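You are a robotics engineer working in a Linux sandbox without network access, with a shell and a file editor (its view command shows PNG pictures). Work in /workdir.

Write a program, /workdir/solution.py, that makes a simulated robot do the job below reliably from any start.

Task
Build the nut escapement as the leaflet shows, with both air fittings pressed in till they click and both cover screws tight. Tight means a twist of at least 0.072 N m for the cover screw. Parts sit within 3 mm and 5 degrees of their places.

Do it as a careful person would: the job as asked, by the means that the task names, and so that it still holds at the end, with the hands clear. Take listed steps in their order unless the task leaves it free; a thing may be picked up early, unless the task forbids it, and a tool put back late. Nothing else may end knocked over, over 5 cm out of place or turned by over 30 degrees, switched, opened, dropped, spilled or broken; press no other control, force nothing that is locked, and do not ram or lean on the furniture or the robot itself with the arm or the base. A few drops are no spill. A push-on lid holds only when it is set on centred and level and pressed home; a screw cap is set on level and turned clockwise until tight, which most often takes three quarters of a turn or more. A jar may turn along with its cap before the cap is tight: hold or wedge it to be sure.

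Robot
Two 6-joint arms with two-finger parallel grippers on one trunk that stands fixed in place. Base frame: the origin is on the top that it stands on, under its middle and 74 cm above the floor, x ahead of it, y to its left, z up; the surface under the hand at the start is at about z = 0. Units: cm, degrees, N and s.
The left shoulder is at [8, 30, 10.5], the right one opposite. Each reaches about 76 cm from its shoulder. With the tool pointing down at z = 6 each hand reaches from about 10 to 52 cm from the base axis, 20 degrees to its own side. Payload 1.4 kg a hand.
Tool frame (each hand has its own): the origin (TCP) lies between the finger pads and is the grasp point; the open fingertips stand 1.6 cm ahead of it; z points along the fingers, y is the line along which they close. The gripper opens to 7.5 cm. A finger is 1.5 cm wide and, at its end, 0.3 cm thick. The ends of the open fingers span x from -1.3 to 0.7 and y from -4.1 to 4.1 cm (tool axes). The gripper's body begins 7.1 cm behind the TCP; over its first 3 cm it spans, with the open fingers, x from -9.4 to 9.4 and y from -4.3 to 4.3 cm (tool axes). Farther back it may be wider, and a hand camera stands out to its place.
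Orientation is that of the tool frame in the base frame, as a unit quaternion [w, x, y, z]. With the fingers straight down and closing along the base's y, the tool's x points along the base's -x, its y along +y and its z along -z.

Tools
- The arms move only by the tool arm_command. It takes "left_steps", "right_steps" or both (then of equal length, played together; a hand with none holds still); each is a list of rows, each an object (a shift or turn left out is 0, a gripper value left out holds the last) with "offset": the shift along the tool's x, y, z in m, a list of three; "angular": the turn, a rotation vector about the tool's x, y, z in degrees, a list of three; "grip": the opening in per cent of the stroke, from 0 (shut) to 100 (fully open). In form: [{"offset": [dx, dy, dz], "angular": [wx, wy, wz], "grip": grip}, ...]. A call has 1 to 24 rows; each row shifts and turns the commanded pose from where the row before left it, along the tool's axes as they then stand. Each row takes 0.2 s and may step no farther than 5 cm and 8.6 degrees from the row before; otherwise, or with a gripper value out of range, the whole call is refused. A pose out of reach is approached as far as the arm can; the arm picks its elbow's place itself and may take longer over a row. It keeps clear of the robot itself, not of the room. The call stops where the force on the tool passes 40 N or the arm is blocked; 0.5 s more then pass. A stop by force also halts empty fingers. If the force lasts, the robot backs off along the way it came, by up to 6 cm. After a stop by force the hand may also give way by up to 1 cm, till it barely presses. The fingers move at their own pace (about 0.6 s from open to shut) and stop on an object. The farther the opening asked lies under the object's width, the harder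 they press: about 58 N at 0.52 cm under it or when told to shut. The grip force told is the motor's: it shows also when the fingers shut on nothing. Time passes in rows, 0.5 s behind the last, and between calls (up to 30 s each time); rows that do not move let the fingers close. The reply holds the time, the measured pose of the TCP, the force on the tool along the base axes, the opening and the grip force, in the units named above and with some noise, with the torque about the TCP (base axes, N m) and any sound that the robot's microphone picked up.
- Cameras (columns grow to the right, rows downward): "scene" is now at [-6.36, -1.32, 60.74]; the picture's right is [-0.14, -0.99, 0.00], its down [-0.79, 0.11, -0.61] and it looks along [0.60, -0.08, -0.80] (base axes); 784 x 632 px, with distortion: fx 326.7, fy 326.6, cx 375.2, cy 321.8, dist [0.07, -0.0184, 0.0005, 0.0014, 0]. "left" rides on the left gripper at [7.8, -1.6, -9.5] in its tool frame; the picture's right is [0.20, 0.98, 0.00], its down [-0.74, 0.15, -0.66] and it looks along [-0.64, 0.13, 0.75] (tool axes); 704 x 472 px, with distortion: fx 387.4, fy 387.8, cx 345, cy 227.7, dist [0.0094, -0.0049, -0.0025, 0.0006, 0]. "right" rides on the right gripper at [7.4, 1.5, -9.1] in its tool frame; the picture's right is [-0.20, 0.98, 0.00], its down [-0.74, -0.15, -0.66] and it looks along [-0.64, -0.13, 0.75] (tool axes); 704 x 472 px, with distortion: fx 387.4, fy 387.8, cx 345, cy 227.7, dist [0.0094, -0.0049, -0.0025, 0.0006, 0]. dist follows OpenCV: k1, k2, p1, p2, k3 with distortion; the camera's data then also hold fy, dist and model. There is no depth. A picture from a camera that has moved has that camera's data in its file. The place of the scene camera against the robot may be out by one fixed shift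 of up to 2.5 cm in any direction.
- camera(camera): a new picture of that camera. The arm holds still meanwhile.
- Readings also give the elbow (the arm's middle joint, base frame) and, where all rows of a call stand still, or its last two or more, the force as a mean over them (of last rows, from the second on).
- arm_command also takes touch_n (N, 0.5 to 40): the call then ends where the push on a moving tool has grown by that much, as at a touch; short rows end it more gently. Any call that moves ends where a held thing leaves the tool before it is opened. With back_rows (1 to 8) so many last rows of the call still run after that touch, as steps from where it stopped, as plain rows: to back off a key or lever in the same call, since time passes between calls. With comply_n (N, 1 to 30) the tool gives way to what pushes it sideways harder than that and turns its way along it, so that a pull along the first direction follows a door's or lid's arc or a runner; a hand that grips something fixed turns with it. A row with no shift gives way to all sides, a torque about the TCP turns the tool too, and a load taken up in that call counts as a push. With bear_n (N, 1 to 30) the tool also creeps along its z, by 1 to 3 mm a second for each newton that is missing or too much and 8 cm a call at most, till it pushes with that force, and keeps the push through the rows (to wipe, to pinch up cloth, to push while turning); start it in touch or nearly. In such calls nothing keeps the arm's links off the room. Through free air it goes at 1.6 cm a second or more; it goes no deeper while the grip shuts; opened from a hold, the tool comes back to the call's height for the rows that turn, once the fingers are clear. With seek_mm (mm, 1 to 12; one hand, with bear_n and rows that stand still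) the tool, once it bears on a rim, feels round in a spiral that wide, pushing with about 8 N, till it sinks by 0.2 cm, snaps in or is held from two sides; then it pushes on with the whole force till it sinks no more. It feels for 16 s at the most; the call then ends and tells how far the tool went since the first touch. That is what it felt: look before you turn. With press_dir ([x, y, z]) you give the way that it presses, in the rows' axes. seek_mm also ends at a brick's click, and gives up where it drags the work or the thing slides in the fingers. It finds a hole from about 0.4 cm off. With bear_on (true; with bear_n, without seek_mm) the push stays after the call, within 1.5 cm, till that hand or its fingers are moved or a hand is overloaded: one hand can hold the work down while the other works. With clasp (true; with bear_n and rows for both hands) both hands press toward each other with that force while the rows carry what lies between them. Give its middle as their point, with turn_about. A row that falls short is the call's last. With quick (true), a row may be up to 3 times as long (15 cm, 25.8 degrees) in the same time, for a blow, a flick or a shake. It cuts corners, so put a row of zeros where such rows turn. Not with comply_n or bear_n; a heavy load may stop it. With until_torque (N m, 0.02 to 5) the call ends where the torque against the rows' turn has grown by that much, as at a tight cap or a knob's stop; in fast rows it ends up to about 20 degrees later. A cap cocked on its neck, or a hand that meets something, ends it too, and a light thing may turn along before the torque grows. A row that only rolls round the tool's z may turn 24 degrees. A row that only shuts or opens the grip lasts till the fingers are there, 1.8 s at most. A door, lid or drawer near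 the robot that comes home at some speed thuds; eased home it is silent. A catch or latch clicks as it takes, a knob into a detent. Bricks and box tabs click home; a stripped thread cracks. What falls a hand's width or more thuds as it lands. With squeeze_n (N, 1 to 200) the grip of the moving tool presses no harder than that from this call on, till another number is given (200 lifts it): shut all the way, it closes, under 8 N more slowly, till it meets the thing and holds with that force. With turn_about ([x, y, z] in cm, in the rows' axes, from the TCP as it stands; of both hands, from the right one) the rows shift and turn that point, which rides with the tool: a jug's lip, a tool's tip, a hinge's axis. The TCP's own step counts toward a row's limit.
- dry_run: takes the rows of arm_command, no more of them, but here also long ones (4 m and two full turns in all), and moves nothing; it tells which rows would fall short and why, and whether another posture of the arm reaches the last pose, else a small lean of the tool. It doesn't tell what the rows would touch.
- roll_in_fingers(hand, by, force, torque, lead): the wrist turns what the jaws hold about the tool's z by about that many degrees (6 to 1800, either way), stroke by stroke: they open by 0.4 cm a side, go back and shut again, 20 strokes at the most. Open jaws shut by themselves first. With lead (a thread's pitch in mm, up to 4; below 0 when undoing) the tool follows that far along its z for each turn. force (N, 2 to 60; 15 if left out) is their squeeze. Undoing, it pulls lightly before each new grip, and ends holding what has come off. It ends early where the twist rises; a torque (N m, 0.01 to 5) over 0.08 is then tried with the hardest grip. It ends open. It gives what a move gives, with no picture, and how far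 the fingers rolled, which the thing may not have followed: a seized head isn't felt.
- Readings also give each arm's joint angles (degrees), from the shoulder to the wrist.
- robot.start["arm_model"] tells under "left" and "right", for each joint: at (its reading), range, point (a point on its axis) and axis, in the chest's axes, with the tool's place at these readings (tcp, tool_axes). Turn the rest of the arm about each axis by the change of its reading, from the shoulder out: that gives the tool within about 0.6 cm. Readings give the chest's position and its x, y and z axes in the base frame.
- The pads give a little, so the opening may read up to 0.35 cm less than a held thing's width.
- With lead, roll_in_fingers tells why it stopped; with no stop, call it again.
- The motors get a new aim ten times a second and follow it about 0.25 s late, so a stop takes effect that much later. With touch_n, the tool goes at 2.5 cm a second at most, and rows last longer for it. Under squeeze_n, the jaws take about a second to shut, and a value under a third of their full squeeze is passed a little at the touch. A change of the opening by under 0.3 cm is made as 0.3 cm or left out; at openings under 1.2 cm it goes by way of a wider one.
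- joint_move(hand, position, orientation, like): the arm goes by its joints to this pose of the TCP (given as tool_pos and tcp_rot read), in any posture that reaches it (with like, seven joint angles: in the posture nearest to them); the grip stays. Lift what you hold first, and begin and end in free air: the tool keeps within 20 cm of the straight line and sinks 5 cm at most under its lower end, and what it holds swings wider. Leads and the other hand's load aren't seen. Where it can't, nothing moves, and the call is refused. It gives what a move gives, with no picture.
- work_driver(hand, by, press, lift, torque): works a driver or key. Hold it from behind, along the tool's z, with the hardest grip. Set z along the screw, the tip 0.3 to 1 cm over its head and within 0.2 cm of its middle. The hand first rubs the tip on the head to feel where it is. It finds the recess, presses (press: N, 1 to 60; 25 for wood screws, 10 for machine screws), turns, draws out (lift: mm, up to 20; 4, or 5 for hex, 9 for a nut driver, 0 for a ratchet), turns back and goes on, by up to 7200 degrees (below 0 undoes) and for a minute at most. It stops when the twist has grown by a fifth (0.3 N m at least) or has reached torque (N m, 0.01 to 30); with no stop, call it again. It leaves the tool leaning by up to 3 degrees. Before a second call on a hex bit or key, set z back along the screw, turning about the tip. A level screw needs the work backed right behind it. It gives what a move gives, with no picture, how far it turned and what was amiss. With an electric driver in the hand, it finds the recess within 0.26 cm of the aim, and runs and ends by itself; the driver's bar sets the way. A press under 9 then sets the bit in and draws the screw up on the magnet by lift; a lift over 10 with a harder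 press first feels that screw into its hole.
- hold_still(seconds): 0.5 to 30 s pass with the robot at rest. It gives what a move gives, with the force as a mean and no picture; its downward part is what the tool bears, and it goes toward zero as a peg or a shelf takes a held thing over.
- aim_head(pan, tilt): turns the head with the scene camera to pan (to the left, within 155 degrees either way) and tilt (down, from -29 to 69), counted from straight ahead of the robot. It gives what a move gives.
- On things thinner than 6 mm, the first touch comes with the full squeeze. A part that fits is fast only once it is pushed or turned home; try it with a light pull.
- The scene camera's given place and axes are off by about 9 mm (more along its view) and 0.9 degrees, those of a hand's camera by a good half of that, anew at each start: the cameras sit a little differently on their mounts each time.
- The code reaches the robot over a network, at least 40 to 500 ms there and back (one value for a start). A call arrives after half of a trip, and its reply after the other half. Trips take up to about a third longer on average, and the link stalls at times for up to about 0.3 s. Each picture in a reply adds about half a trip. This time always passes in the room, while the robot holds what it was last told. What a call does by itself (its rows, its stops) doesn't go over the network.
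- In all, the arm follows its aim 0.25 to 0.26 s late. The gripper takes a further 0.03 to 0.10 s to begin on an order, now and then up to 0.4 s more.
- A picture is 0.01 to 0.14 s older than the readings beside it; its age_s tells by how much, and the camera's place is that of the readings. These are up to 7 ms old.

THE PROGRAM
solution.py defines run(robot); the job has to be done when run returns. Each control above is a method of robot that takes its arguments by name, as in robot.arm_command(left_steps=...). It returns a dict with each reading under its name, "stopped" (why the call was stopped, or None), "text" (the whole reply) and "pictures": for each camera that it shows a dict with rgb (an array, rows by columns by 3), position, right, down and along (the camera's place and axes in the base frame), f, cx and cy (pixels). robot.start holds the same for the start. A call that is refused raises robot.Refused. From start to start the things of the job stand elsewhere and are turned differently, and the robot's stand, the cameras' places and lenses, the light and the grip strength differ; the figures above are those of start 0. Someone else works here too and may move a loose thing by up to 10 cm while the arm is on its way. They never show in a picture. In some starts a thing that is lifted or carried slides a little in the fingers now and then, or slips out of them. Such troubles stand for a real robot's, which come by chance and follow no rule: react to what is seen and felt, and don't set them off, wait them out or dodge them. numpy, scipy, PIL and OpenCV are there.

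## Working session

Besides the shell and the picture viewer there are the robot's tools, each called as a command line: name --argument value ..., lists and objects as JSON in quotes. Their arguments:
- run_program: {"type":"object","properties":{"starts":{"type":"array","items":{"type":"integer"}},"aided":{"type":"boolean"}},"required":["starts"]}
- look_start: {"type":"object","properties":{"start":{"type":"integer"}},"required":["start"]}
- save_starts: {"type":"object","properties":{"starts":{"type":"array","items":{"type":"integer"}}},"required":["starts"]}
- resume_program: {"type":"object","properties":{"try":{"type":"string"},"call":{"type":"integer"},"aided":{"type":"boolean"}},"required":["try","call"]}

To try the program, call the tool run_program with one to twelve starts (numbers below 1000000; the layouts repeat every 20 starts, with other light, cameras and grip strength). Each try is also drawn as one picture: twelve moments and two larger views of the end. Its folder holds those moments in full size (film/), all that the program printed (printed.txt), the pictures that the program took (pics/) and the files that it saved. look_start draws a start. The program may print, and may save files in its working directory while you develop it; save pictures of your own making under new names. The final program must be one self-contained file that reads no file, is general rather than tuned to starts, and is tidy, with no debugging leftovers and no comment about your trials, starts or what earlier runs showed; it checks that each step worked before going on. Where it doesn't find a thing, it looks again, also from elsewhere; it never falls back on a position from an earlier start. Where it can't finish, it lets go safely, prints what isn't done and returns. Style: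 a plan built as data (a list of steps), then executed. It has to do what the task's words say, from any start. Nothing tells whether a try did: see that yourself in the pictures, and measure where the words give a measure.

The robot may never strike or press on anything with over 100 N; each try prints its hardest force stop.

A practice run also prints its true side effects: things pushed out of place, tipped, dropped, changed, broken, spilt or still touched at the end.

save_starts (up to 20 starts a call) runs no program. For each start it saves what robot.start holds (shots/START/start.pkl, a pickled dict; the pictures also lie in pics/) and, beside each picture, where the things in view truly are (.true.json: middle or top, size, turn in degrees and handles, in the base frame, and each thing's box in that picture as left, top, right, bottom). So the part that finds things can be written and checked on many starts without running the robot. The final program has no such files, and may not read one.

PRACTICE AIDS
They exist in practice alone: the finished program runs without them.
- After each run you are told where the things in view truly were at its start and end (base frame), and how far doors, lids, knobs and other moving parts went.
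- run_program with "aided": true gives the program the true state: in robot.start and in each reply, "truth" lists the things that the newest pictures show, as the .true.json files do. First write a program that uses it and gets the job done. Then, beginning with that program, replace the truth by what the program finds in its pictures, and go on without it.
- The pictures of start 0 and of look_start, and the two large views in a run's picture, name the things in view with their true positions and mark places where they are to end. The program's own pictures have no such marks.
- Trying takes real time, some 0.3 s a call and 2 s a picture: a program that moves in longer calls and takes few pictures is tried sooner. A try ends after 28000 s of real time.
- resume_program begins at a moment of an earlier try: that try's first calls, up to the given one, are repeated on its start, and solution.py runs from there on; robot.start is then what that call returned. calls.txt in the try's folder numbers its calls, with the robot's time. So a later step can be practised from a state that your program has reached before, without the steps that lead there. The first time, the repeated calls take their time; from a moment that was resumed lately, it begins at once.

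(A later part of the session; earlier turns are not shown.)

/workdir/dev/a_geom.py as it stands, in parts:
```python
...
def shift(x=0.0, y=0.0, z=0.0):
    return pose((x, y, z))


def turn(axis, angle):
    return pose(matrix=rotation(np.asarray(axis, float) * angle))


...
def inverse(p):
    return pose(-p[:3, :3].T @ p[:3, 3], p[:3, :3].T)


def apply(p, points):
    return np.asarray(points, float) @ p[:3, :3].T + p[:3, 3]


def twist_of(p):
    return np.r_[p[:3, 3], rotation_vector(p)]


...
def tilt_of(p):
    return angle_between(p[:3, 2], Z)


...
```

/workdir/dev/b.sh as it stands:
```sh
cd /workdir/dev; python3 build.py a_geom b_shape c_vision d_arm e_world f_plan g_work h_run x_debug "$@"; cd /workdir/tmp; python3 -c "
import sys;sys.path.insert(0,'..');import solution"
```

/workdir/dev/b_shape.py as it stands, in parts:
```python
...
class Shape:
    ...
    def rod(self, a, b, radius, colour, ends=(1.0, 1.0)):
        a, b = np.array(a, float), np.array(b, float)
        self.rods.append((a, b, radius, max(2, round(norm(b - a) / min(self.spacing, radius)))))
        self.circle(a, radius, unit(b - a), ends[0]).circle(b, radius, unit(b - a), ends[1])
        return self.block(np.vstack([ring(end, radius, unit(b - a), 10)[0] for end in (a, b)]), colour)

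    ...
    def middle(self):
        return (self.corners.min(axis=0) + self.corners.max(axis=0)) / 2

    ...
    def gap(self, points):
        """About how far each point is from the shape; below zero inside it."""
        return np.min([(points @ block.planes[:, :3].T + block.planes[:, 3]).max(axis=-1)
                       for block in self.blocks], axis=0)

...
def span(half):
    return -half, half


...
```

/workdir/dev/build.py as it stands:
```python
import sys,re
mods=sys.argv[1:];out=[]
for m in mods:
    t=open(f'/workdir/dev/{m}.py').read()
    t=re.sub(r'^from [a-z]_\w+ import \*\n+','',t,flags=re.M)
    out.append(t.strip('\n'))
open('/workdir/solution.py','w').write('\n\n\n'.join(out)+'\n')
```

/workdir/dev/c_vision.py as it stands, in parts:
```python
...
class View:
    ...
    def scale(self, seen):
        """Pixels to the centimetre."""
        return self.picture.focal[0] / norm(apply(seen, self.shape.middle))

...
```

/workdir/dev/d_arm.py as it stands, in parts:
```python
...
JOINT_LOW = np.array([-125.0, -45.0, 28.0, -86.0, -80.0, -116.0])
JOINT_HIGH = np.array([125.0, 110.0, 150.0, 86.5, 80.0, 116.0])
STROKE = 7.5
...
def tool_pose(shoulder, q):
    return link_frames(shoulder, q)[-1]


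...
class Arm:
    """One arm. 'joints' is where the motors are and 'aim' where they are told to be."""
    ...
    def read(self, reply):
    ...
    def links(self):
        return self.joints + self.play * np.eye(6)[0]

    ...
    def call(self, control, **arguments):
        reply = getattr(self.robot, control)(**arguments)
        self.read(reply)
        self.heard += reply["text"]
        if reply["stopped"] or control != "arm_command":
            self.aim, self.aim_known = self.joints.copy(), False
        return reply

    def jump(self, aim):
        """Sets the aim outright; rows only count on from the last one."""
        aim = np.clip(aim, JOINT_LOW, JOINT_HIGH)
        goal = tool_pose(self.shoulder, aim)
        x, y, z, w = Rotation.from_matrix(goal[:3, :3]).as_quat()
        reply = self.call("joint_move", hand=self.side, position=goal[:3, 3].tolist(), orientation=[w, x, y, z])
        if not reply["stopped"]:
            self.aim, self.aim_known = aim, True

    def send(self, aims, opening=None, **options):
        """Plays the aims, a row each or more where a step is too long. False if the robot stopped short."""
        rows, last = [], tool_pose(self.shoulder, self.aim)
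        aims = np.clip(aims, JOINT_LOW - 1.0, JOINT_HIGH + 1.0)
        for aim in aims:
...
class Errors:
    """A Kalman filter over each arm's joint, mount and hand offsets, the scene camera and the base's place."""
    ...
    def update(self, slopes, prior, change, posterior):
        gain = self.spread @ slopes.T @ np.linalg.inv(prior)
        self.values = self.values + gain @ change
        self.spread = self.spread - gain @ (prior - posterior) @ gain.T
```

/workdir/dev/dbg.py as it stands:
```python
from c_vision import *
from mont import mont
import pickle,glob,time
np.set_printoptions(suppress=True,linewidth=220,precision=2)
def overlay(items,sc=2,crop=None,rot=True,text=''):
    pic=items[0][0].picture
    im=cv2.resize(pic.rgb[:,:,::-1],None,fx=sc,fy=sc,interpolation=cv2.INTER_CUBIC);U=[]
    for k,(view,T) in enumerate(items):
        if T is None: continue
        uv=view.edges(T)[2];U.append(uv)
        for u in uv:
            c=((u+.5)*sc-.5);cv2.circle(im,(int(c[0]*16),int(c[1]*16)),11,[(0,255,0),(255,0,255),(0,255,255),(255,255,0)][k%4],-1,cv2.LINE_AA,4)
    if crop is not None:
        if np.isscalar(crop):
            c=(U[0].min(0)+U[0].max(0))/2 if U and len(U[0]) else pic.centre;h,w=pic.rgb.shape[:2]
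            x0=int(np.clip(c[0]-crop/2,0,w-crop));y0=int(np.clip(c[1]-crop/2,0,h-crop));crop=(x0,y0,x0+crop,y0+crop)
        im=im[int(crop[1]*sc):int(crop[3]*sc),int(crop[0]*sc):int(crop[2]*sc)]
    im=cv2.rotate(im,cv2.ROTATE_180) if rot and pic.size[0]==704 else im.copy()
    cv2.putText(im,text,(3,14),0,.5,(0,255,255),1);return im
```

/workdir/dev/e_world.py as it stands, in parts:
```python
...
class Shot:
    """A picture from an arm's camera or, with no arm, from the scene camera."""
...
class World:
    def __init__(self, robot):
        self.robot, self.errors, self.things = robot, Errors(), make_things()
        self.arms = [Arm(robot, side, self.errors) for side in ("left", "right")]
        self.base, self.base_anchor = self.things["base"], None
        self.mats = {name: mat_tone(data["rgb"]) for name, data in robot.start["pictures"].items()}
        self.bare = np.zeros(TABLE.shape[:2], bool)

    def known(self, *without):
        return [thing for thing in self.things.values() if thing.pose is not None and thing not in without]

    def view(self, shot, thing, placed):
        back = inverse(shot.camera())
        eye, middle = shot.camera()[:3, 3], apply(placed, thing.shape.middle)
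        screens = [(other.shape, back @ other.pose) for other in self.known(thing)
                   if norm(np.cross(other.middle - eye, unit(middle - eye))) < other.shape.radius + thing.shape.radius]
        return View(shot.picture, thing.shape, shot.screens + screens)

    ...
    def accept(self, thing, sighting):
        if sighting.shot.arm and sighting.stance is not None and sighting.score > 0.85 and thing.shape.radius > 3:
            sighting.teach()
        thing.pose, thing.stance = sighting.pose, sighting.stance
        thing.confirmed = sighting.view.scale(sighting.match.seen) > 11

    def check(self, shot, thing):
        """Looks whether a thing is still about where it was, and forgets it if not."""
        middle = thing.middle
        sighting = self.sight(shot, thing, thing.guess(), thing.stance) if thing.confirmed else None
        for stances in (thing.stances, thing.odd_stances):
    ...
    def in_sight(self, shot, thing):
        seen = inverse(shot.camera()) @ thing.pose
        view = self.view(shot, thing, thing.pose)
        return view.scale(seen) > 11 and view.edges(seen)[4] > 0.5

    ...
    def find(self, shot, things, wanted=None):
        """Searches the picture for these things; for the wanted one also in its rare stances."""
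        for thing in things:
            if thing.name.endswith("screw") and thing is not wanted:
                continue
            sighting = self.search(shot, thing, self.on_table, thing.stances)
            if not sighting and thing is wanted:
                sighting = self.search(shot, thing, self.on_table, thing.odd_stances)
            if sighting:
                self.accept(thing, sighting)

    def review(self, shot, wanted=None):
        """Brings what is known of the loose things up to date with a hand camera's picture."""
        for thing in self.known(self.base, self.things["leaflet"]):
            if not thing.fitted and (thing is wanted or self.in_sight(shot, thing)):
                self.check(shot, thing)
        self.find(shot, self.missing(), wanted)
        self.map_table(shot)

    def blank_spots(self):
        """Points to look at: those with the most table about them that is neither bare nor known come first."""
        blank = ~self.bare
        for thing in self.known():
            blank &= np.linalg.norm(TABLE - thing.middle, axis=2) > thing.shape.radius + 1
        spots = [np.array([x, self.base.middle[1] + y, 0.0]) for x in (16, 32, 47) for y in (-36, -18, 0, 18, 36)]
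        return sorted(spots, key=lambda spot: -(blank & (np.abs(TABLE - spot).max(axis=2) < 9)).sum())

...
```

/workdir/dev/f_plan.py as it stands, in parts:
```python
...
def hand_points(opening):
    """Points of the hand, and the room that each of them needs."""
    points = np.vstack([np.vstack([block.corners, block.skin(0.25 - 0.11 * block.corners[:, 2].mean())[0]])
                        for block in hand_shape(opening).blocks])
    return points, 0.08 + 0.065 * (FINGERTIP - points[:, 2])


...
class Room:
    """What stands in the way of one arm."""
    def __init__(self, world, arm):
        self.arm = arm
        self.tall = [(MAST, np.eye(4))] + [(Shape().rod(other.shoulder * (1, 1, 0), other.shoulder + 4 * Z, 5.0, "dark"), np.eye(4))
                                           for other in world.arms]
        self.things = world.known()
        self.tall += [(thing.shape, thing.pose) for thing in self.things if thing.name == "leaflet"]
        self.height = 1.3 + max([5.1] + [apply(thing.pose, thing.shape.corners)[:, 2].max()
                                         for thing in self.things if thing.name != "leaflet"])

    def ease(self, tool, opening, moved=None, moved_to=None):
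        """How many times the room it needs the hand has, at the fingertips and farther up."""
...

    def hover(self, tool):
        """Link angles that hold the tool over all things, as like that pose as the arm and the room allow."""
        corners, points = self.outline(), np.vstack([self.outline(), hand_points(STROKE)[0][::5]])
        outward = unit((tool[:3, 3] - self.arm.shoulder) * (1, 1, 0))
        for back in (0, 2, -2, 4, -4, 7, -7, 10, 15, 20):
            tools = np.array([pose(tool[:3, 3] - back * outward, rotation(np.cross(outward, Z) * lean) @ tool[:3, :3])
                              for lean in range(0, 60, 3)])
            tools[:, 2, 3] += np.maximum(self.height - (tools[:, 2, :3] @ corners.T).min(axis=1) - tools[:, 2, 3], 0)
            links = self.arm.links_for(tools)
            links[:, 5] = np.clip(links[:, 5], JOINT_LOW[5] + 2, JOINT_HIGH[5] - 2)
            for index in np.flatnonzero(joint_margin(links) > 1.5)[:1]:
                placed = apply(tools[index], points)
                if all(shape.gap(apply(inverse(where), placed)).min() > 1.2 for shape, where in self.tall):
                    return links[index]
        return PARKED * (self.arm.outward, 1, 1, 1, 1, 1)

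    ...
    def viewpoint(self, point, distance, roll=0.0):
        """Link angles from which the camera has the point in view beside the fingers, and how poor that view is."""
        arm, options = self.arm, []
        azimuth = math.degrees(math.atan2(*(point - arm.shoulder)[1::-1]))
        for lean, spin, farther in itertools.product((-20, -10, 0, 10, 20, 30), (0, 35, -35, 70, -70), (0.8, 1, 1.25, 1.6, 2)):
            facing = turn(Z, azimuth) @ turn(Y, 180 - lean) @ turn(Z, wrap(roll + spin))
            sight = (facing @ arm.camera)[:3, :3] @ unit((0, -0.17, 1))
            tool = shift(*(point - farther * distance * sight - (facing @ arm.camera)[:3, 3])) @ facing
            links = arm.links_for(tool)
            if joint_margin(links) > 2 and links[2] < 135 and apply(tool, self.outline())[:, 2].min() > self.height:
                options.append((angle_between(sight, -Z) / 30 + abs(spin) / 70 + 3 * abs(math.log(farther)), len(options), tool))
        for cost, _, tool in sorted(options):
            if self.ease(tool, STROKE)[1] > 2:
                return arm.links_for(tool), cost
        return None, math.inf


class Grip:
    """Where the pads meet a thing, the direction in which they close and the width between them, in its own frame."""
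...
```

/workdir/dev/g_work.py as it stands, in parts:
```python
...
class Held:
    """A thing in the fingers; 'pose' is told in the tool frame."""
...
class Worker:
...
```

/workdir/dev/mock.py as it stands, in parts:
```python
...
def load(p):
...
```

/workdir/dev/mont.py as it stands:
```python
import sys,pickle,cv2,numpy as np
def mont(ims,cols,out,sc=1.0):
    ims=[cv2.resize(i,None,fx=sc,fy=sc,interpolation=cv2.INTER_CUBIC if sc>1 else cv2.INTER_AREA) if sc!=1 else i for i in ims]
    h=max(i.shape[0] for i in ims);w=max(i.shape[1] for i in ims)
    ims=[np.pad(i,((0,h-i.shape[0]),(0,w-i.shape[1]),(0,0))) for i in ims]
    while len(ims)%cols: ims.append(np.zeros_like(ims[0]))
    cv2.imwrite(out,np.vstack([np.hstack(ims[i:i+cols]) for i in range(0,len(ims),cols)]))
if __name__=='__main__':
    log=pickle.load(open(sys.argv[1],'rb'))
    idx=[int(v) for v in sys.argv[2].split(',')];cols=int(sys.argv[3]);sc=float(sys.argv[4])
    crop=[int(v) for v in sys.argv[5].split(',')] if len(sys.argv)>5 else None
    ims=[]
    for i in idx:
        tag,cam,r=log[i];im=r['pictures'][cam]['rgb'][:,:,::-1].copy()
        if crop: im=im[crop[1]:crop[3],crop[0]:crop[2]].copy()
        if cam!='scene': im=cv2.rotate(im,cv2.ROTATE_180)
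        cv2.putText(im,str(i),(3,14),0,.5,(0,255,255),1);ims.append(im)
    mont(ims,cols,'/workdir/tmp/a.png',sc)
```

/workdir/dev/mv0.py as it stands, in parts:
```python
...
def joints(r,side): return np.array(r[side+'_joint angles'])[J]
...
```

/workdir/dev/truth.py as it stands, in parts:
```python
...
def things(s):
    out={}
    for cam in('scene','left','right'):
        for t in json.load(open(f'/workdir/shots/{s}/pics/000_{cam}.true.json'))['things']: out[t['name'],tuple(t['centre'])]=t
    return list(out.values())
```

View /workdir/start0/pics/000_scene.png

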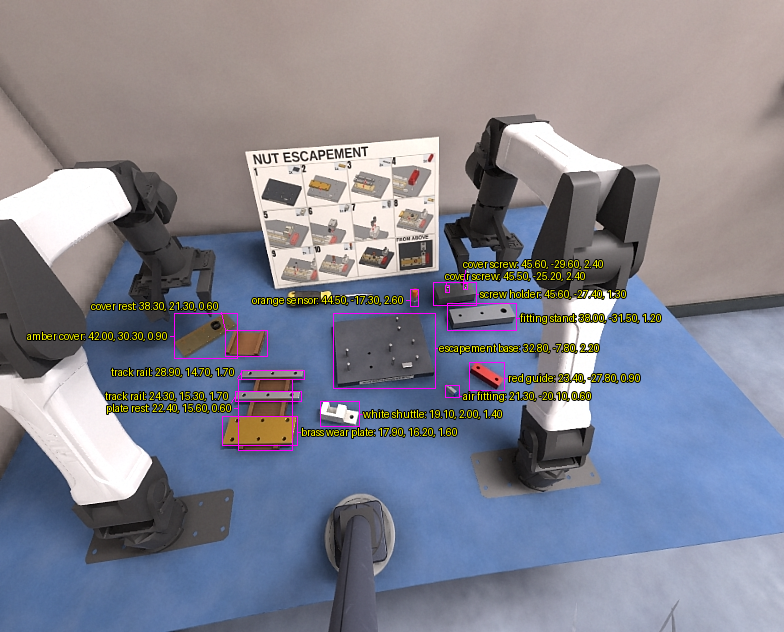

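```bash
cd /workdir/dev && cat > st.py <<'E'
from dbg import *
from h_run import *
class Rob:
    def __init__(s,start): s.start=start
_start=pickle.load(open('/workdir/shots/0/start.pkl','rb'))
def state(run,n):
    """worker, shot as they were just after look n"""
    d=pickle.load(open(glob.glob(f'/workdir/runs/{run}*')[0]+f'/s{n:03d}.pkl','rb'));s=d['state']
    k=Worker(Rob(_start));w=k.world
    w.errors.values,w.errors.spread,w.base_anchor,w.mats,w.bare=s['values'],s['spread'],s['anchor'],s['mats'],s['bare']
    for n_,(p,st,ob,c,ls) in s['things'].items():
        t=w.things[n_];t.pose,t.stance,t.on_base,t.confirmed,t.last_spot=p,st,ob,c,ls
    for a,(q,pl,op,cam,h,sh) in zip(w.arms,s['arms']):
        a.joints,a.play,a.opening,a.camera,a.shoulder=q,pl,op,cam,sh;a.aim=q.copy();a.reading=tool_pose(sh,q)
        if h:
            g=Grip((0,0,0),X,1);g.__dict__.update(h[3]);a.held=Held(w.things[h[0]],g,h[1]);a.held.settled=h[2]
    pic=dict(d['pic']);pic['rgb']=cv2.imdecode(pic['rgb'],1)
    arm={'left':w.arms[0],'right':w.arms[1]}.get(d['cam'])
    return k,Shot(pic,w.mats[d['cam']],w.errors,w.arms,arm)
E
cat > t19.py <<'E'
from st import *
k,sh=state('010',10);w=k.world
print([a.joints for a in w.arms])
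k9,_=state('010',9)
import copy
for n in (9,):
    pass
sp=[np.array([x, w.base.middle[1] + y, 0.0]) for x in (16, 32, 47) for y in (-36, -18, 0, 18, 36)]
for p in w.blank_spots()[:5]:
    print(p,[(Room(w,a).viewpoint(p,28.)) for a in w.arms])
E
python3 t19.py; head -c 1500 ../runs/010_start21/printed.txt; ls ../runs/010_start21 ../runs/010_start21/film
```

```text
[array([ 52.29, -20.76, 118.01,  60.33,  -1.09,   0.72]), array([-52.75,   4.84, 110.89,  82.82,  -1.69,   3.59])]
[ 16.   -44.33   0.  ] [(array([-82.67,  30.56,  56.31,  65.52,  -0.03,   0.04]), 3.437494909650045), (array([-52.49,   5.22, 110.75,  82.68,  -2.02,   3.25]), 1.0775287605120114)]
[16.   27.67  0.  ] [(array([-10.73, -21.74, 130.81,  83.62,   0.86,   2.49]), 1.376092403407783), (array([83.25, 37.64, 56.92, 63.96, -0.45,  3.82]), 1.7031811989479402)]
[ 16.   -26.33   0.  ] [(array([-78.51,  35.44,  60.43,  66.54,   0.88,   1.58]), 1.695713472689483), (array([ 24.2 ,  -9.9 , 125.13,  83.21,  -2.41,   4.62]), 1.0775287605120123)]
[ 47.   -44.33   0.  ] [(None, inf), (array([-16.03,  15.  ,  85.39,  68.16,  -1.04,   4.07]), 1.3730244015959925)]
[ 32.   -44.33   0.  ] [(array([-72.66,  19.39,  59.61,  73.45,  -0.8 ,  -1.37]), 4.106925563592673), (array([-24.98,  -0.62, 100.91,  78.28,  -1.46,   4.71]), 1.0444575962034386)]
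ine 907, in travel
    self.jump(last)
    ~~~~~~~~~^^^^^^
  File "solution.py", line 837, in jump
    reply = self.call("joint_move", hand=self.side, position=goal[:3, 3].tolist(), orientation=[w, x, y, z])
  File "solution.py", line 1955, in g
    r=f(self,*a,**k)
  File "solution.py", line 825, in call
    reply = getattr(self.robot, control)(**arguments)
           ~~~~~~~~~~~~^^
Refused: it found no way there; nothing moved

fitted 0 pics 10 cpu 32
../runs/010_start21:
calls.txt
film
film.png
log.txt
o001.jpg
o002.jpg
o003.jpg
o004.jpg
o005.jpg
o006.jpg
o007.jpg
o008.jpg
o009.jpg
o010.jpg
pics
printed.txt
s001.pkl
s002.pkl
s003.pkl
s004.pkl
s005.pkl
s006.pkl
s007.pkl
s008.pkl
s009.pkl
s010.pkl
solution.py

../runs/010_start21/film:
00_0s.png
01_5s.png
02_11s.png
03_12s.png
04_22s.png
05_28s.png
06_34s.png
07_40s.png
08_48s.png
09_74s.png
10_81s.png
11_81s.png
```

View /workdir/runs/010_start21/film/11_81s.png

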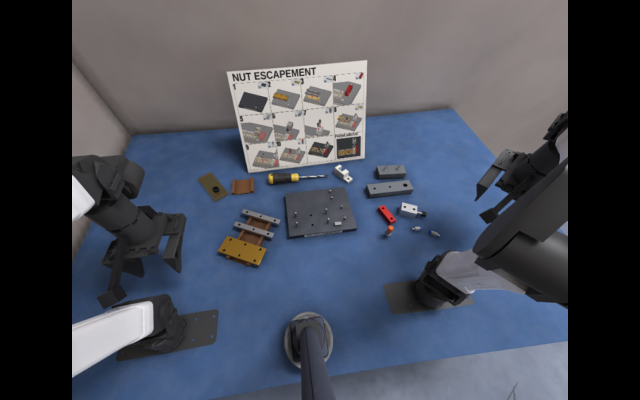

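```bash
cd /workdir/dev && cat > p6.py <<'E'
import pickle
def run(robot):
    e=Errors();a=Arm(robot,'left',e);out=[]
    start=a.reading
    rng=np.random.default_rng(1)
    n=0
    while n<420:
        q=np.array([rng.uniform(-100,60),rng.uniform(-40,25),rng.uniform(100,150),rng.uniform(30,86),rng.uniform(-15,15),rng.uniform(-110,110)])
        T=tool_pose(a.shoulder,q)
        if T[2,3]<0 or T[2,3]>18 or tilt_of(T@turn(X,180))>45: continue
        n+=1
        rows=[];last=start
        for qq in np.linspace(a.joints,q,5)[1:]:
            G=tool_pose(a.shoulder,qq);s=twist_of(inverse(last)@G);last=G
            rows.append({'offset':(s[:3]/100).tolist(),'angular':s[3:].tolist()})
        try: r=robot.dry_run(left_steps=rows);t=r['text']
        except robot.Refused as x: t='REF '+str(x)
        out.append((q,t))
    pickle.dump(out,open('dry.pkl','wb'))
    print(out[0],out[1])
E
python3 build.py a_geom d_arm p6
```

```text
(no output)
```

run_program --starts '[21]' --aided true

```text
start 21: the program ran to its end; ended at 76 s after 420 calls; force stops 0; side effects: none; picture: runs/011_start21/film.png
truly, at the start (base frame, cm): brass wear plate middle [22.8, 14.8, 1.6], turned -117.0 degrees; track rail middle [28.6, 11.8, 1.7], turned -117.0 degrees; track rail middle [32.7, 9.7, 1.7], turned -117.0 degrees; amber cover middle [47.7, 25.3, 0.9], turned -147.0 degrees; white shuttle middle [46.3, -18.5, 1.4], turned 123.0 degrees; red guide middle [28.8, -27.6, 0.9], turned 108.0 degrees; air cylinder middle [28.5, -35.4, 1.4], turned -27.0 degrees; orange sensor middle [22.3, -25.5, 2.6], turned -42.0 degrees; air fitting middle [21.0, -39.0, 0.6], turned -126.0 degrees; air fitting middle [23.2, -34.6, 0.6], turned 87.0 degrees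; cover screw middle [45.2, -32.3, 2.4], turned -94.0 degrees; cover screw middle [44.9, -36.6, 2.4], turned -94.0 degrees; fitting stand middle [38.0, -31.5, 1.2], turned -90.0 degrees; screw holder middle [45.0, -34.5, 1.3], turned -94.0 degrees; cover rest middle [46.5, 15.5, 0.6], turned -90.0 degrees; plate rest middle [26.8, 12.7, 0.6], turned -117.0 degrees
truly, at the end (base frame, cm): brass wear plate middle [22.8, 14.8, 1.6], turned -117.0 degrees; track rail middle [28.6, 11.8, 1.7], turned -117.0 degrees; track rail middle [32.7, 9.7, 1.7], turned -117.0 degrees; amber cover middle [47.7, 25.3, 0.9], turned -147.0 degrees; white shuttle middle [46.3, -18.5, 1.4], turned 123.0 degrees; red guide middle [28.8, -27.6, 0.9], turned 108.0 degrees; air cylinder middle [28.5, -35.4, 1.4], turned -27.0 degrees; orange sensor middle [22.3, -25.5, 2.6], turned -42.0 degrees; air fitting middle [21.0, -39.0, 0.6], turned -126.0 degrees; air fitting middle [23.2, -34.6, 0.6], turned 87.0 degrees; cover screw middle [45.2, -32.3, 2.4], turned -94.0 degrees; cover screw middle [44.9, -36.6, 2.4], turned -94.0 degrees; fitting stand middle [38.0, -31.5, 1.2], turned -90.0 degrees; screw holder middle [45.0, -34.5, 1.3], turned -94.0 degrees; cover rest middle [46.5, 15.5, 0.6], turned -90.0 degrees; plate rest middle [26.8, 12.7, 0.6], turned -117.0 degrees
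(array([-18.10854005,  21.78014026, 107.20798064,  83.12436904,
        -5.64505644, -16.86818123]), 'every row is in reach') (array([ 32.43241501, -13.40205614, 127.47968438,  31.54331034,
         7.60539326,   8.39152891]), 'every row is in reach')
```

```bash
cd /workdir/dev && cat > t20.py <<'E'
from st import *
import collections,re
D=pickle.load(open('../runs/011_start21/dry.pkl','rb'))
c=collections.Counter(re.sub(r'[-\d.]+','#',t) for q,t in D)
for k,v in c.most_common(12): print(v,k)
sh=np.array([6,30,10.5])
bad=[(q,t) for q,t in D if t!='every row is in reach']
for q,t in bad[:5]: print(q,t)
pts=hand_points(7.5)[0]
def f(q):
    P=apply(tool_pose(sh,q),pts);r=np.hypot(*(P[:,:2]-sh[:2]).T);z=P[:,2]
    d=np.hypot(r,np.maximum(z-14,0));return d.min()
A=np.array([[f(q),t!='every row is in reach',*q] for q,t in D]);A=A[A[:,0].argsort()]
for lo in range(0,20,1):
    m=(A[:,0]>=lo)&(A[:,0]<lo+1);print(lo,m.sum(),A[m,1].sum())
print(A[(A[:,1]>0)][-12:])
print(f(np.array([-10.73, -21.74, 130.81,  83.62,   0.86,   2.49])))
E
python3 t20.py
```

```text
344 every row is in reach
43 left hand would fall short: row # (row #: the arm would meet the robot's body; short by # cm and # degrees; no clear posture reaches the last pose from here)
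31 left hand would fall short: row # (row #: the arm would meet the robot's body; short by # cm and # degrees; no clear posture reaches the last pose from here; it does with the tool turned by [#, #, #] degrees about the base axes)
2 left hand would fall short: row #, # (row #: the arm would meet the robot's body; short by # cm and # degrees; no clear posture reaches the last pose from here)
[-93.67  -5.64 122.97  33.49   4.24  77.58] left hand would fall short: row 4 (row 4: the arm would meet the robot's body; short by 4.8 cm and 15.0 degrees; no clear posture reaches the last pose from here; it does with the tool turned by [-5.0, 26.0, -14.0] degrees about the base axes)
[-76.33  13.28 134.16  74.08  -9.25  66.52] left hand would fall short: row 4 (row 4: the arm would meet the robot's body; short by 1.5 cm and 10.0 degrees; no clear posture reaches the last pose from here; it does with the tool turned by [-17.0, 18.0, 17.0] degrees about the base axes)
[-69.39 -34.7  142.76  78.23  11.3   -6.18] left hand would fall short: row 4 (row 4: the arm would meet the robot's body; short by 3.7 cm and 7.0 degrees; no clear posture reaches the last pose from here)
[ 55.47  10.35 139.56  72.52   2.91  91.89] left hand would fall short: row 4 (row 4: the arm would meet the robot's body; short by 5.7 cm and 12.0 degrees; no clear posture reaches the last pose from here)
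[ 59.84 -22.96 142.45  63.92   9.18  28.67] left hand would fall short: row 4 (row 4: the arm would meet the robot's body; short by 4.4 cm and 5.0 degrees; no clear posture reaches the last pose from here; it does with the tool turned by [-13.0, -8.0, 0.0] degrees about the base axes)
0 6 6.0
1 8 6.0
2 12 9.0
3 10 8.0
4 13 9.0
5 12 7.0
6 15 3.0
7 17 4.0
8 25 4.0
9 25 2.0
10 19 1.0
11 19 0.0
12 26 2.0
13 19 0.0
14 18 2.0
15 17 2.0
16 19 0.0
17 18 2.0
18 20 2.0
19 12 1.0
[[  15.23    1.    -91.75  -15.19  130.96   31.17   13.48   30.98]
 [  17.01    1.    -97.46    1.46  116.1    42.77   -9.01   -6.11]
 [  17.8     1.    -76.5    23.27  113.27   79.96   12.14 -104.78]
 [  18.28    1.    -92.8    10.91  114.5    40.15    4.72  -13.19]
 [  18.69    1.    -89.5     6.98  110.16   80.5    14.64   98.91]
 [  19.79    1.    -97.88  -11.5   123.67   52.75    0.57   75.95]
 [  22.97    1.    -89.26   -1.04  122.52   49.01   14.12  -86.67]
 [  25.04    1.    -93.67   -5.64  122.97   33.49    4.24   77.58]
 [  25.37    1.    -99.25   14.92  120.61   42.14   13.38  -91.12]
 [  25.63    1.    -92.35   19.13  104.86   61.04   -2.43   71.15]
 [  25.9     1.    -95.     -3.63  120.77   37.38    2.19  -84.7 ]
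 [  27.03    1.    -93.78    9.93  112.     48.6     2.38  109.75]]
6.332455331373418
```

```bash
cd /workdir/dev && cat > t20.py <<'E'
from st import *
import collections,re
D=pickle.load(open('../runs/011_start21/dry.pkl','rb'))
sh=np.array([6,30,10.5])
pts=hand_points(7.5)[0]
def f(q):
    P=apply(tool_pose(sh,q),pts);r=np.hypot(*(P[:,:2]-sh[:2]).T);z=P[:,2]
    d=np.hypot(r,np.maximum(z-14,0))
    m=np.hypot(P[:,0]+4,P[:,1])
    i=d.argmin()
    return d.min(),m.min(),P[i,2],*pts[i]
A=np.array([[*f(q),t!='every row is in reach',*q,*tool_pose(sh,q)[:3,3]] for q,t in D])
far=A[A[:,0]>11];far=far[far[:,1].argsort()];print(far[:26,[0,1,6,7,8,9,10,12,13,14,15]])
near=A[(A[:,1]>14)];near=near[near[:,0].argsort()];print(near[(near[:,0]<11)&((near[:,6]>0)&(near[:,0]>4.5)|(near[:,6]==0)&(near[:,0]<6))][:,[0,2,3,4,5,6,7,8,9,10,12,13,14,15]])
E
python3 t20.py
```

```text
[[  17.8     0.23    1.    -76.5    23.27  113.27   79.96 -104.78    3.46    7.79    2.14]
 [  25.9     0.34    1.    -95.     -3.63  120.77   37.38  -84.7    -2.02   -4.19    9.31]
 [  25.37    0.49    1.    -99.25   14.92  120.61   42.14  -91.12   -7.05    0.47    0.2 ]
 [  15.23    0.57    1.    -91.75  -15.19  130.96   31.17   30.98    3.42    0.33    8.48]
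 [  22.97    0.68    1.    -89.26   -1.04  122.52   49.01  -86.67   -1.94    0.89    7.04]
 [  18.28    0.84    1.    -92.8    10.91  114.5    40.15  -13.19    2.06   -2.09    2.92]
 [  18.72    1.23    0.    -97.46  -12.66  105.97   61.81   47.55    3.97    1.5    17.58]
 [  17.01    1.67    1.    -97.46    1.46  116.1    42.77   -6.11    4.09   -1.11    6.91]
 [  25.04    1.73    1.    -93.67   -5.64  122.97   33.49   77.58    6.82   -5.07    9.19]
 [  19.79    1.78    1.    -97.88  -11.5   123.67   52.75   75.95    6.37    2.77    9.17]
 [  18.69    2.27    1.    -89.5     6.98  110.16   80.5    98.91    6.2     7.06    7.24]
 [  21.19    2.49    0.    -75.3    -6.83  107.2    70.17  -80.49   10.64    2.96   14.  ]
 [  12.66    2.68    1.    -94.42  -17.08  133.09   39.04  -35.72    1.28    4.51    7.12]
 [  25.63    2.83    1.    -92.35   19.13  104.86   61.04   71.15    9.6    -0.99    3.11]
 [  14.89    2.83    0.    -78.85  -14.86  116.96   78.97  -91.95    6.28    9.53   12.56]
 [  15.13    2.84    1.    -70.16   13.93  126.36   65.84  -99.9     5.55    9.41    0.22]
 [  18.85    3.      0.    -72.1    -8.46  118.81   64.89 -101.87    9.93    3.88    9.85]
 [  27.03    3.03    1.    -93.78    9.93  112.     48.6   109.75    7.07   -6.11    5.03]
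 [  18.4     3.37    0.    -86.56  -19.68  112.76   71.78  -90.82    4.3     5.55   16.59]
 [  14.6     3.62    1.    -84.77   -4.56  129.9    37.9    38.65    7.8     2.99    3.35]
 [  18.96    3.98    0.    -71.64   13.46  115.02   65.6   -62.88   10.79    7.14    2.58]
 [  21.45    3.98    0.    -89.18   -2.84  117.82   38.18   47.92    9.51   -3.62    9.16]
 [  12.83    4.16    0.    -98.24    1.55  111.58   83.54  -40.44    3.33   12.78   10.5 ]
 [  25.84    4.24    0.    -74.68   -4.25  121.68   31.31  -76.35   13.67   -5.59    9.44]
 [  12.45    4.36    1.    -85.7    -6.83  132.72   39.09   35.03    8.68    5.11    2.91]
 [  32.89    5.44    0.    -80.74    7.48  105.11   30.3   -99.71    4.95  -15.25   15.36]]
[[  1.5   14.96  11.3    4.    -9.9    0.     6.44 -30.18 137.83  62.55 -17.66  19.95  29.87   7.26]
 [  1.71  15.44   9.7    4.    -8.1    0.    31.86 -28.81 138.16  71.44 -11.92  16.6   31.43   7.78]
 [  2.37  13.32   7.75   4.    -9.66   0.    12.06 -36.27 145.48  64.53 -33.5   16.19  32.44   4.94]
 [  2.88  16.61  11.3   -4.    -9.9    0.   -55.97 -36.58 131.1   65.2   22.23  12.51  15.55  11.93]
 [  2.94  14.18   9.7    4.    -8.1    0.    31.33 -24.6  140.06  65.98 -21.78  17.62  32.13   5.94]
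 [  3.26  13.73   9.7    4.    -8.1    0.   -55.73   2.44 139.86  65.26 -24.04   9.34  22.39   1.7 ]
 [  3.3   16.09   9.7   -4.    -8.1    0.   -34.6  -21.24 132.68  69.89  20.99  16.72  23.06   7.75]
 [  4.1   16.01   9.7   -4.    -8.1    0.     3.88  -7.82 134.46  73.42  32.79  15.96  29.3    5.45]
 [  4.52   1.66   0.72   4.03   1.3    1.   -70.84  -1.5  143.88  65.03 -52.59   8.74  23.1    0.73]
 [  4.65   8.62   0.72   4.03   1.3    1.    41.19   4.39 129.78  85.68 -24.32  13.58  32.59   8.32]
 [  4.69  10.02  -3.51  -5.73  -4.97   1.   -51.24 -37.68 147.21  72.15  82.51  16.29  25.84   5.18]
 [  4.7   12.41  11.3   -4.    -9.9    0.    27.09  -7.91 139.56  55.86  29.58  18.19  36.28   1.4 ]
 [  4.77  15.02  11.3   -4.    -9.9    0.   -56.6    2.31 133.75  63.31  23.58  11.65  18.63   2.06]
 [  4.87   6.42   0.72  -4.03   1.3    1.    41.94 -19.48 137.36  77.19  48.24  10.77  37.47   6.65]
 [  4.94  13.62  11.3   -4.    -9.9    0.   -55.12 -23.5  134.23  53.14  12.77  20.2   16.83   7.85]
 [  4.98  14.11   9.7   -4.    -8.1    1.    49.64  18.63 135.75  67.83  16.47  11.14  35.02   1.04]
 [  5.12  18.68   9.17  -0.19  -8.51   1.    -9.46 -28.48 138.16  82.1    3.96  11.27  29.45   8.48]
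 [  5.2    2.09  -0.46  -4.03   1.3    1.    55.47  10.35 139.56  72.52  91.89   7.6   38.59   0.3 ]
 [  5.22  -0.18   0.72  -4.03   1.3    1.   -43.57  -5.01 146.03  58.43  34.79  14.29  26.52   0.19]
 [  5.29  11.33   7.75   4.    -9.66   0.    34.62 -17.54 147.65  56.66 -39.89  15.59  34.49   0.88]
 [  5.48  15.49   1.     5.9   -5.     1.   -31.09 -21.88 132.59  82.98 -47.26  10.51  20.47  10.02]
 [  5.51  15.89   9.7   -4.    -8.1    0.   -52.05  -9.55 131.37  68.27  20.97  17.45  21.91   6.2 ]
 [  5.67  14.42   0.99   5.77  -4.78   1.   -32.52 -19.81 132.69  82.52 -25.9    9.52  20.59  10.21]
 [  5.88   5.25   0.72   4.03   1.3    1.   -41.61  -6.4  138.74  74.1  -46.28   8.12  20.13   5.22]
 [  5.99  14.9    9.7   -4.    -8.1    0.   -60.22   3.92 131.87  67.83  20.81  14.82  21.34   3.35]
 [  6.06  10.94  -7.01  -5.53  -5.5    1.   -21.09 -13.99 141.77  74.39 106.27  18.24  31.43   3.56]
 [  6.29  10.17  -2.81  -5.76  -5.66   1.    23.31 -32.92 147.3   67.78  74.24  12.42  41.37   5.45]
 [  7.04   9.17  -4.99  -5.68  -5.24   1.    59.27 -31.51 147.07  65.04  97.07  10.33  42.75   3.49]
 [  8.95   6.49  -3.71  -4.75  -2.38   1.    28.8    6.65 135.39  73.52  77.16  11.76  42.08   3.21]
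 [  9.2    6.62  -3.51  -5.73  -4.97   1.   -58.24 -20.18 147.16  56.83  95.36  16.17  18.81   0.99]]
```

```bash
cd /workdir/dev && python3 - <<'E'
import re
def sub(f,a,b,n=1):
    t=open(f).read();assert t.count(a)>=1,(f,a);open(f,'w').write(t.replace(a,b) if n==0 else t.replace(a,b,n))
open('ed.py','w').write('''def sub(f,a,b,n=1):
    f='/workdir/dev/'+f
    t=open(f).read();assert t.count(a)>=1,(f,a);assert n==0 or t.count(a)==1,('many',f,a);open(f,'w').write(t.replace(a,b))
def cut(f,a,b,new):
    """replace from a up to (not incl.) b"""
    f='/workdir/dev/'+f
    t=open(f).read();assert t.count(a)==1,(t.count(a),a);i=t.index(a);j=t.index(b,i+1) if b else len(t);open(f,'w').write(t[:i]+new+t[j:])
''')
sub('d_arm.py','''        aim = np.clip(aim, JOINT_LOW, JOINT_HIGH)
        goal = tool_pose(self.shoulder, aim)
        x, y, z, w = Rotation.from_matrix(goal[:3, :3]).as_quat()
        reply = self.call("joint_move", hand=self.side, position=goal[:3, 3].tolist(), orientation=[w, x, y, z])
        if not reply["stopped"]:
            self.aim, self.aim_known = aim, True
''','''        aim = np.clip(aim, JOINT_LOW, JOINT_HIGH)
        goal = tool_pose(self.shoulder, aim)
        x, y, z, w = Rotation.from_matrix(goal[:3, :3]).as_quat()
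        try:
            reply = self.call("joint_move", hand=self.side, position=goal[:3, 3].tolist(), orientation=[w, x, y, z])
        except self.robot.Refused:
            self.aim, self.aim_known = self.joints.copy(), False
            return
        if not reply["stopped"]:
            self.aim, self.aim_known = aim, True
''')
sub('f_plan.py','''        self.tall = [(MAST, np.eye(4))] + [(Shape().rod(other.shoulder * (1, 1, 0), other.shoulder + 4 * Z, 5.0, "dark"), np.eye(4))
                                           for other in world.arms]
''','''        self.tall = [(MAST, np.eye(4))] + [(SHOULDER, shift(*other.shoulder[:2])) for other in world.arms]
''')
sub('f_plan.py','''MAST = ''','''SHOULDER = Shape().rod((0, 0, 0), (0, 0, 17), 5.5, "dark")
MAST = ''')
sub('f_plan.py','''                placed = apply(tools[index], points)
                if all(shape.gap(apply(inverse(where), placed)).min() > 1.2 for shape, where in self.tall):
                    return links[index]
''','''                if self.airy(tools[index], points):
                    return links[index]
''')
sub('f_plan.py','''    def hover(self, tool):''','''    def airy(self, tool, points):
        return all(shape.gap(apply(inverse(where) @ tool, points)).min() > 3.0 for shape, where in self.tall)

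    def hover(self, tool):''')
sub('f_plan.py','''            if self.ease(tool, STROKE)[1] > 2:''','''            if self.airy(tool, hand_points(STROKE)[0]):''')
sub('e_world.py','''        thing.confirmed = sighting.view.scale(sighting.match.seen) > 11
''','''        thing.confirmed = sighting.view.scale(sighting.match.seen) > 11
        if thing.name == "holder":
            for screw, x in zip(self.screws, span(2.2)):
                if screw.last_spot is None and not screw.confirmed:
                    screw.pose, screw.stance = thing.pose @ shift(x) @ screw.stances[0], screw.stances[0]
''')
sub('e_world.py','''        self.base, self.base_anchor = self.things["base"], None
''','''        self.base, self.base_anchor = self.things["base"], None
        self.screws = [self.things["first screw"], self.things["second screw"]]
''')
sub('e_world.py','''if thing.name.endswith("screw") and thing is not wanted:''','''if thing in self.screws and thing is not wanted:''')
sub('e_world.py','''        for thing in self.known(self.base, self.things["leaflet"]):
            if not thing.fitted and (thing is wanted or self.in_sight(shot, thing)):''','''        for thing in self.known(self.base, self.things["leaflet"]):
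            if thing is wanted or not (thing.fitted or thing in self.screws) and self.in_sight(shot, thing):''')
E
sh b.sh
```

```text
(no output)
```

run_program --starts '[21]' --aided true

```text
start 21: the program ran to its end; ended at 235 s after 103 calls; force stops 0; side effects: none; picture: runs/012_start21/film.png
truly, at the start (base frame, cm): brass wear plate middle [22.8, 14.8, 1.6], turned -117.0 degrees; track rail middle [28.6, 11.8, 1.7], turned -117.0 degrees; track rail middle [32.7, 9.7, 1.7], turned -117.0 degrees; amber cover middle [47.7, 25.3, 0.9], turned -147.0 degrees; white shuttle middle [46.3, -18.5, 1.4], turned 123.0 degrees; red guide middle [28.8, -27.6, 0.9], turned 108.0 degrees; air cylinder middle [28.5, -35.4, 1.4], turned -27.0 degrees; orange sensor middle [22.3, -25.5, 2.6], turned -42.0 degrees; air fitting middle [21.0, -39.0, 0.6], turned -126.0 degrees; air fitting middle [23.2, -34.6, 0.6], turned 87.0 degrees; cover screw middle [45.2, -32.3, 2.4], turned -94.0 degrees; cover screw middle [44.9, -36.6, 2.4], turned -94.0 degrees; fitting stand middle [38.0, -31.5, 1.2], turned -90.0 degrees; screw holder middle [45.0, -34.5, 1.3], turned -94.0 degrees; cover rest middle [46.5, 15.5, 0.6], turned -90.0 degrees; plate rest middle [26.8, 12.7, 0.6], turned -117.0 degrees
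truly, at the end (base frame, cm): brass wear plate middle [29.5, -5.0, 2.2], turned -90.0 degrees; track rail middle [28.6, 11.8, 1.7], turned -117.0 degrees; track rail middle [32.7, 9.7, 1.7], turned -117.0 degrees; amber cover middle [47.7, 25.3, 0.9], turned -147.0 degrees; white shuttle middle [46.3, -18.5, 1.4], turned 123.0 degrees; red guide middle [28.8, -27.6, 0.9], turned 108.0 degrees; air cylinder middle [28.5, -35.4, 1.4], turned -27.0 degrees; orange sensor middle [22.3, -25.5, 2.6], turned -42.0 degrees; air fitting middle [21.0, -39.0, 0.6], turned -126.0 degrees; air fitting middle [23.2, -34.6, 0.6], turned 87.0 degrees; cover screw middle [45.2, -32.3, 2.4], turned -94.0 degrees; cover screw middle [44.9, -36.6, 2.4], turned -94.0 degrees; fitting stand middle [38.0, -31.5, 1.2], turned -90.0 degrees; screw holder middle [45.0, -34.5, 1.3], turned -94.0 degrees; plate rest middle [26.8, 12.7, 0.6], turned -117.0 degrees; escapement base middle [32.7, -7.7, 2.2], turned -90.0 degrees
Setback: the plate slipped out of the fingers.
Setback: the plate is nowhere to be seen.
Not done: plate, first rail, second rail, guide, shuttle, cylinder, cover, sensor.
fitted 0 pics 31 cpu 62
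```

```bash
cd /workdir/runs/012_start21 && grep -n "" log.txt | sed -n '18,75p' | cut -c1-250
```

```text
18:  49.2 #9   seen cover rest [46.56 14.98  0.46] yaw 91 tilt 0 sup 0.90 in 0.78 out 0.98 vis 1.00 
19:  49.2 #9   seen holder [ 45.47 -34.93   1.31] yaw 86 tilt 0 sup 0.92 in 0.87 out 0.91 vis 1.00 
20:  49.2 #9   seen shuttle [ 46.71 -18.94   1.38] yaw 122 tilt 0 sup 0.90 in 0.83 out 0.97 vis 1.00 
21:  49.2 #9   seen cylinder [ 28.98 -36.06   1.31] yaw -26 tilt 0 sup 0.91 in 0.82 out 0.98 vis 1.00 
22:  49.2 #9   seen sensor [ 22.72 -26.16   2.52] yaw 37 tilt 0 sup 0.90 in 0.54 out 0.99 vis 1.00 
23:  49.2 #9   seen first fitting [ 21.62 -39.65   0.55] yaw 151 tilt 88 sup 0.86 in 0.80 out 0.99 vis 1.00 
24:  49.2 #9   seen second fitting [ 23.7  -35.19   0.55] yaw -3 tilt 88 sup 0.86 in 0.75 out 0.99 vis 1.00 
25:  49.2 #9 SWEEP
26:  49.2 #9 SWEEP
27:  49.2 #9   plan plate ('right', array([0. , 0. , 0.4]), 'tilt 10', array([70., 50., 55., 64., -0.,  7.])) True None
28:  76.2 #10   seen plate [23.51 14.74  1.59] yaw 63 tilt 0 sup 0.95 in 0.95 out 0.99 vis 0.69 
29:  76.2 #10   seen first rail [29.25 11.88  1.68] yaw 63 tilt 0 sup 0.95 in 0.70 out 0.95 vis 0.69 
30:  76.2 #10   seen second rail [33.43  9.91  1.69] yaw 63 tilt 0 sup 0.94 in 0.79 out 0.95 vis 0.89 
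31:  76.2 #10   seen cover rest [47.46 15.89  0.59] yaw 90 tilt 0 sup 0.82 in 0.91 out 0.98 vis 0.78 
32:  76.2 #10 SWEEP
33:  76.2 #10   plan plate ('right', array([0. , 0. , 0.4]), 'tilt 10', array([70., 51., 52., 66., -0.,  7.])) True None
34:  81.5 #10 CLOSE_ON
35:  83.0 #11   seen plate [23.49 14.76  1.6 ] yaw 64 tilt 0 sup 0.94 in 0.95 out 0.99 vis 0.85 
36:  85.8 #11   trim True 1 [-0.    0.09  0.24  0.4  -0.17 -0.08] bias [-0.02 -0.65 -0.08 -0.21 -0.04  0.18] fr [0.35 1.03 0.37 0.46 0.53 0.84]
37:  91.0 #11   trim True 3 [ 0.08  0.01  0.06 -0.3  -0.17 -0.01] bias [-0.02 -0.64 -0.36 -0.11 -0.04  0.03] fr [0.35 1.03 0.41 0.44 0.53 0.75]
38:  93.3 #11   forget plate
39:  93.3 #11   closed 4.78 4.8
40:  93.3 #11 ENTER
41:  99.7 #12   held plate [ 0.08 -0.01  0.23 -0.05 -0.42 -0.07] sup 0.94 n 181 open 4.78
42:  99.7 #12   base [-0.11  0.2  -0.04  0.11  0.06  0.05] sup 0.90 in 0.97 out 0.96 vis 0.08 n 49 sd [0.052, 0.014, 0.023]
43: 104.0 #12   trim True 2 [ 0.   -0.03  0.11  0.36 -0.06  0.05] bias [ 0.12 -0.64 -0.59  0.06  0.1   0.09] fr [0.33 1.07 0.65 0.63 0.58 0.72]
44: 104.0 #13   held plate [ 0.07 -0.01  0.23 -0.09 -0.39 -0.08] sup 0.94 n 180 open 4.78
45: 104.0 #13   base [-0.03  0.08  0.06  0.12  0.05  0.  ] sup 0.91 in 0.99 out 0.96 vis 0.08 n 49 sd [0.047, 0.013, 0.021]
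46: 110.9 #13   trim True 5 [-0.04 -0.04 -0.03  0.25  0.41  0.18] bias [ 0.12 -0.8  -0.59 -0.03  0.22  0.02] fr [0.33 1.21 0.65 0.6  0.54 0.62]
47: 110.9 #14   held plate [ 0.08 -0.01  0.23 -0.07 -0.4  -0.08] sup 0.94 n 180 open 4.78
48: 110.9 #14   base [ 0.02  0.02  0.04  0.04 -0.   -0.06] sup 0.91 in 0.98 out 0.96 vis 0.08 n 49 sd [0.046, 0.013, 0.021]
49: 115.2 #14   trim True 3 [ 0.   -0.02  0.01  0.25  0.37 -0.32] bias [ 0.12 -0.84 -0.59 -0.06  0.26  0.01] fr [0.33 1.19 0.65 0.61 0.48 0.62]
50: 117.3 #14   height 2.43 off [ 0.1  -0.04  2.43 -0.5   0.02  0.39] lag [ 0.31  1.39 -0.39 -0.42 -0.11 -0.24] F [-3.7 -3.7  1.4]
51: 119.9 #14   trim True 1 [-0.   -0.02  0.12  0.45  0.25 -0.12] bias [ 0.12 -0.89 -0.59 -0.06  0.26  0.06] fr [0.33 1.24 0.65 0.61 0.48 0.63]
52: 122.4 #14   CALL arm_command stopped in row 7 (right hand): the held thing left the tool; the commanded pose is now the measured one | ["right joints allow a turn about the tool's z of: [170.0, -70.0]", 'stopped in row 7 (right hand): the held th
53: 122.4 #14 SETBACK the plate slipped out of the fingers
54: 122.4 #14 RECOVER
55: 127.2 #14   CALL joint_move None | []
56: 129.3 #15   seen second rail [33.08  9.63  1.68] yaw 63 tilt 0 sup 0.94 in 1.00 out 0.98 vis 0.80 
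57: 132.5 #16   seen second rail [33.05  9.64  1.68] yaw 63 tilt 0 sup 0.95 in 0.89 out 0.99 vis 0.76 
58: 132.5 #16   seen sensor [ 22.7  -25.72   2.54] yaw 46 tilt 0 sup 0.89 in 0.48 out 0.99 vis 1.00 
59: 138.4 #17   seen leaflet [63.02 -6.78 13.46] yaw -88 tilt 0 sup 0.95 in 0.94 out 0.63 vis 1.00 
60: 138.4 #17   seen guide [ 29.31 -27.74   0.89] yaw 108 tilt 0 sup 0.94 in 0.85 out 0.99 vis 1.00 
61: 138.4 #17   seen driver [47.48 -3.38  1.55] yaw -93 tilt 0 sup 0.86 in 0.80 out 0.97 vis 0.96 
62: 138.4 #17   seen stand [ 38.53 -31.59   1.21] yaw -90 tilt 0 sup 0.94 in 0.89 out 0.97 vis 1.00 
63: 138.4 #17   seen cover [48.19 25.19  0.85] yaw -147 tilt 0 sup 0.71 in 0.69 out 0.99 vis 1.00 
64: 138.4 #17   seen plate rest [27.39 12.69  0.27] yaw 63 tilt 1 sup 0.92 in 0.85 out 0.98 vis 0.73 
65: 138.4 #17   seen holder [ 45.58 -34.53   1.3 ] yaw 86 tilt 0 sup 0.91 in 0.87 out 0.89 vis 1.00 
66: 138.4 #17   seen shuttle [ 46.93 -18.55   1.38] yaw 122 tilt 0 sup 0.90 in 0.84 out 0.97 vis 1.00 
67: 138.4 #17   seen cylinder [ 29.08 -35.55   1.31] yaw -26 tilt 0 sup 0.91 in 0.81 out 0.98 vis 1.00 
68: 138.4 #17   seen first fitting [ 21.7  -39.1    0.56] yaw 146 tilt 88 sup 0.88 in 0.81 out 0.99 vis 1.00 
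69: 138.4 #17   seen second fitting [ 23.78 -34.65   0.54] yaw -2 tilt 88 sup 0.86 in 0.74 out 0.99 vis 1.00 
70: 138.4 #19 SWEEP
71: 159.2 #20   seen cylinder [ 28.28 -35.71   1.4 ] yaw -27 tilt 0 sup 0.91 in 0.80 out 0.98 vis 0.75 
72: 159.2 #20   seen first fitting [ 20.76 -39.31   0.58] yaw 144 tilt 88 sup 0.86 in 0.91 out 0.99 vis 0.98 
73: 159.2 #20   seen second fitting [ 23.02 -34.92   0.54] yaw -3 tilt 88 sup 0.84 in 0.93 out 1.00 vis 0.98 
74: 164.8 #21   seen guide [ 28.84 -27.77   0.89] yaw 108 tilt 0 sup 0.95 in 0.88 out 0.98 vis 0.62 
75: 164.8 #21   seen sensor [ 22.4  -25.6    2.56] yaw 46 tilt 0 sup 0.87 in 0.58 out 0.99 vis 1.00 
```

```bash
cd /workdir/runs/012_start21 && grep "CALL arm" log.txt | cut -c1-700; cat > /workdir/dev/mo.py <<'E'
import sys,glob,cv2
from mont import mont
run=glob.glob(f'/workdir/runs/{sys.argv[1]}*')[0];ims=[]
for n in sys.argv[2].split(','):
    im=cv2.imread(f'{run}/o{int(n):03d}.jpg')
    if len(sys.argv)>5:
        x0,y0,x1,y1=map(int,sys.argv[5].split(','));im=im[y0:y1,x0:x1].copy();cv2.putText(im,n,(5,28),0,1,(0,255,255),2)
    ims.append(im)
mont(ims,int(sys.argv[3]),'/workdir/tmp/a.png',float(sys.argv[4]))
E
cd /workdir/dev; python3 mo.py 012 10,11,12,14 2 0.6
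```

```text
 122.4 #14   CALL arm_command stopped in row 7 (right hand): the held thing left the tool; the commanded pose is now the measured one | ["right joints allow a turn about the tool's z of: [170.0, -70.0]", 'stopped in row 7 (right hand): the held thing left the tool; the commanded pose is now the measured one']
```

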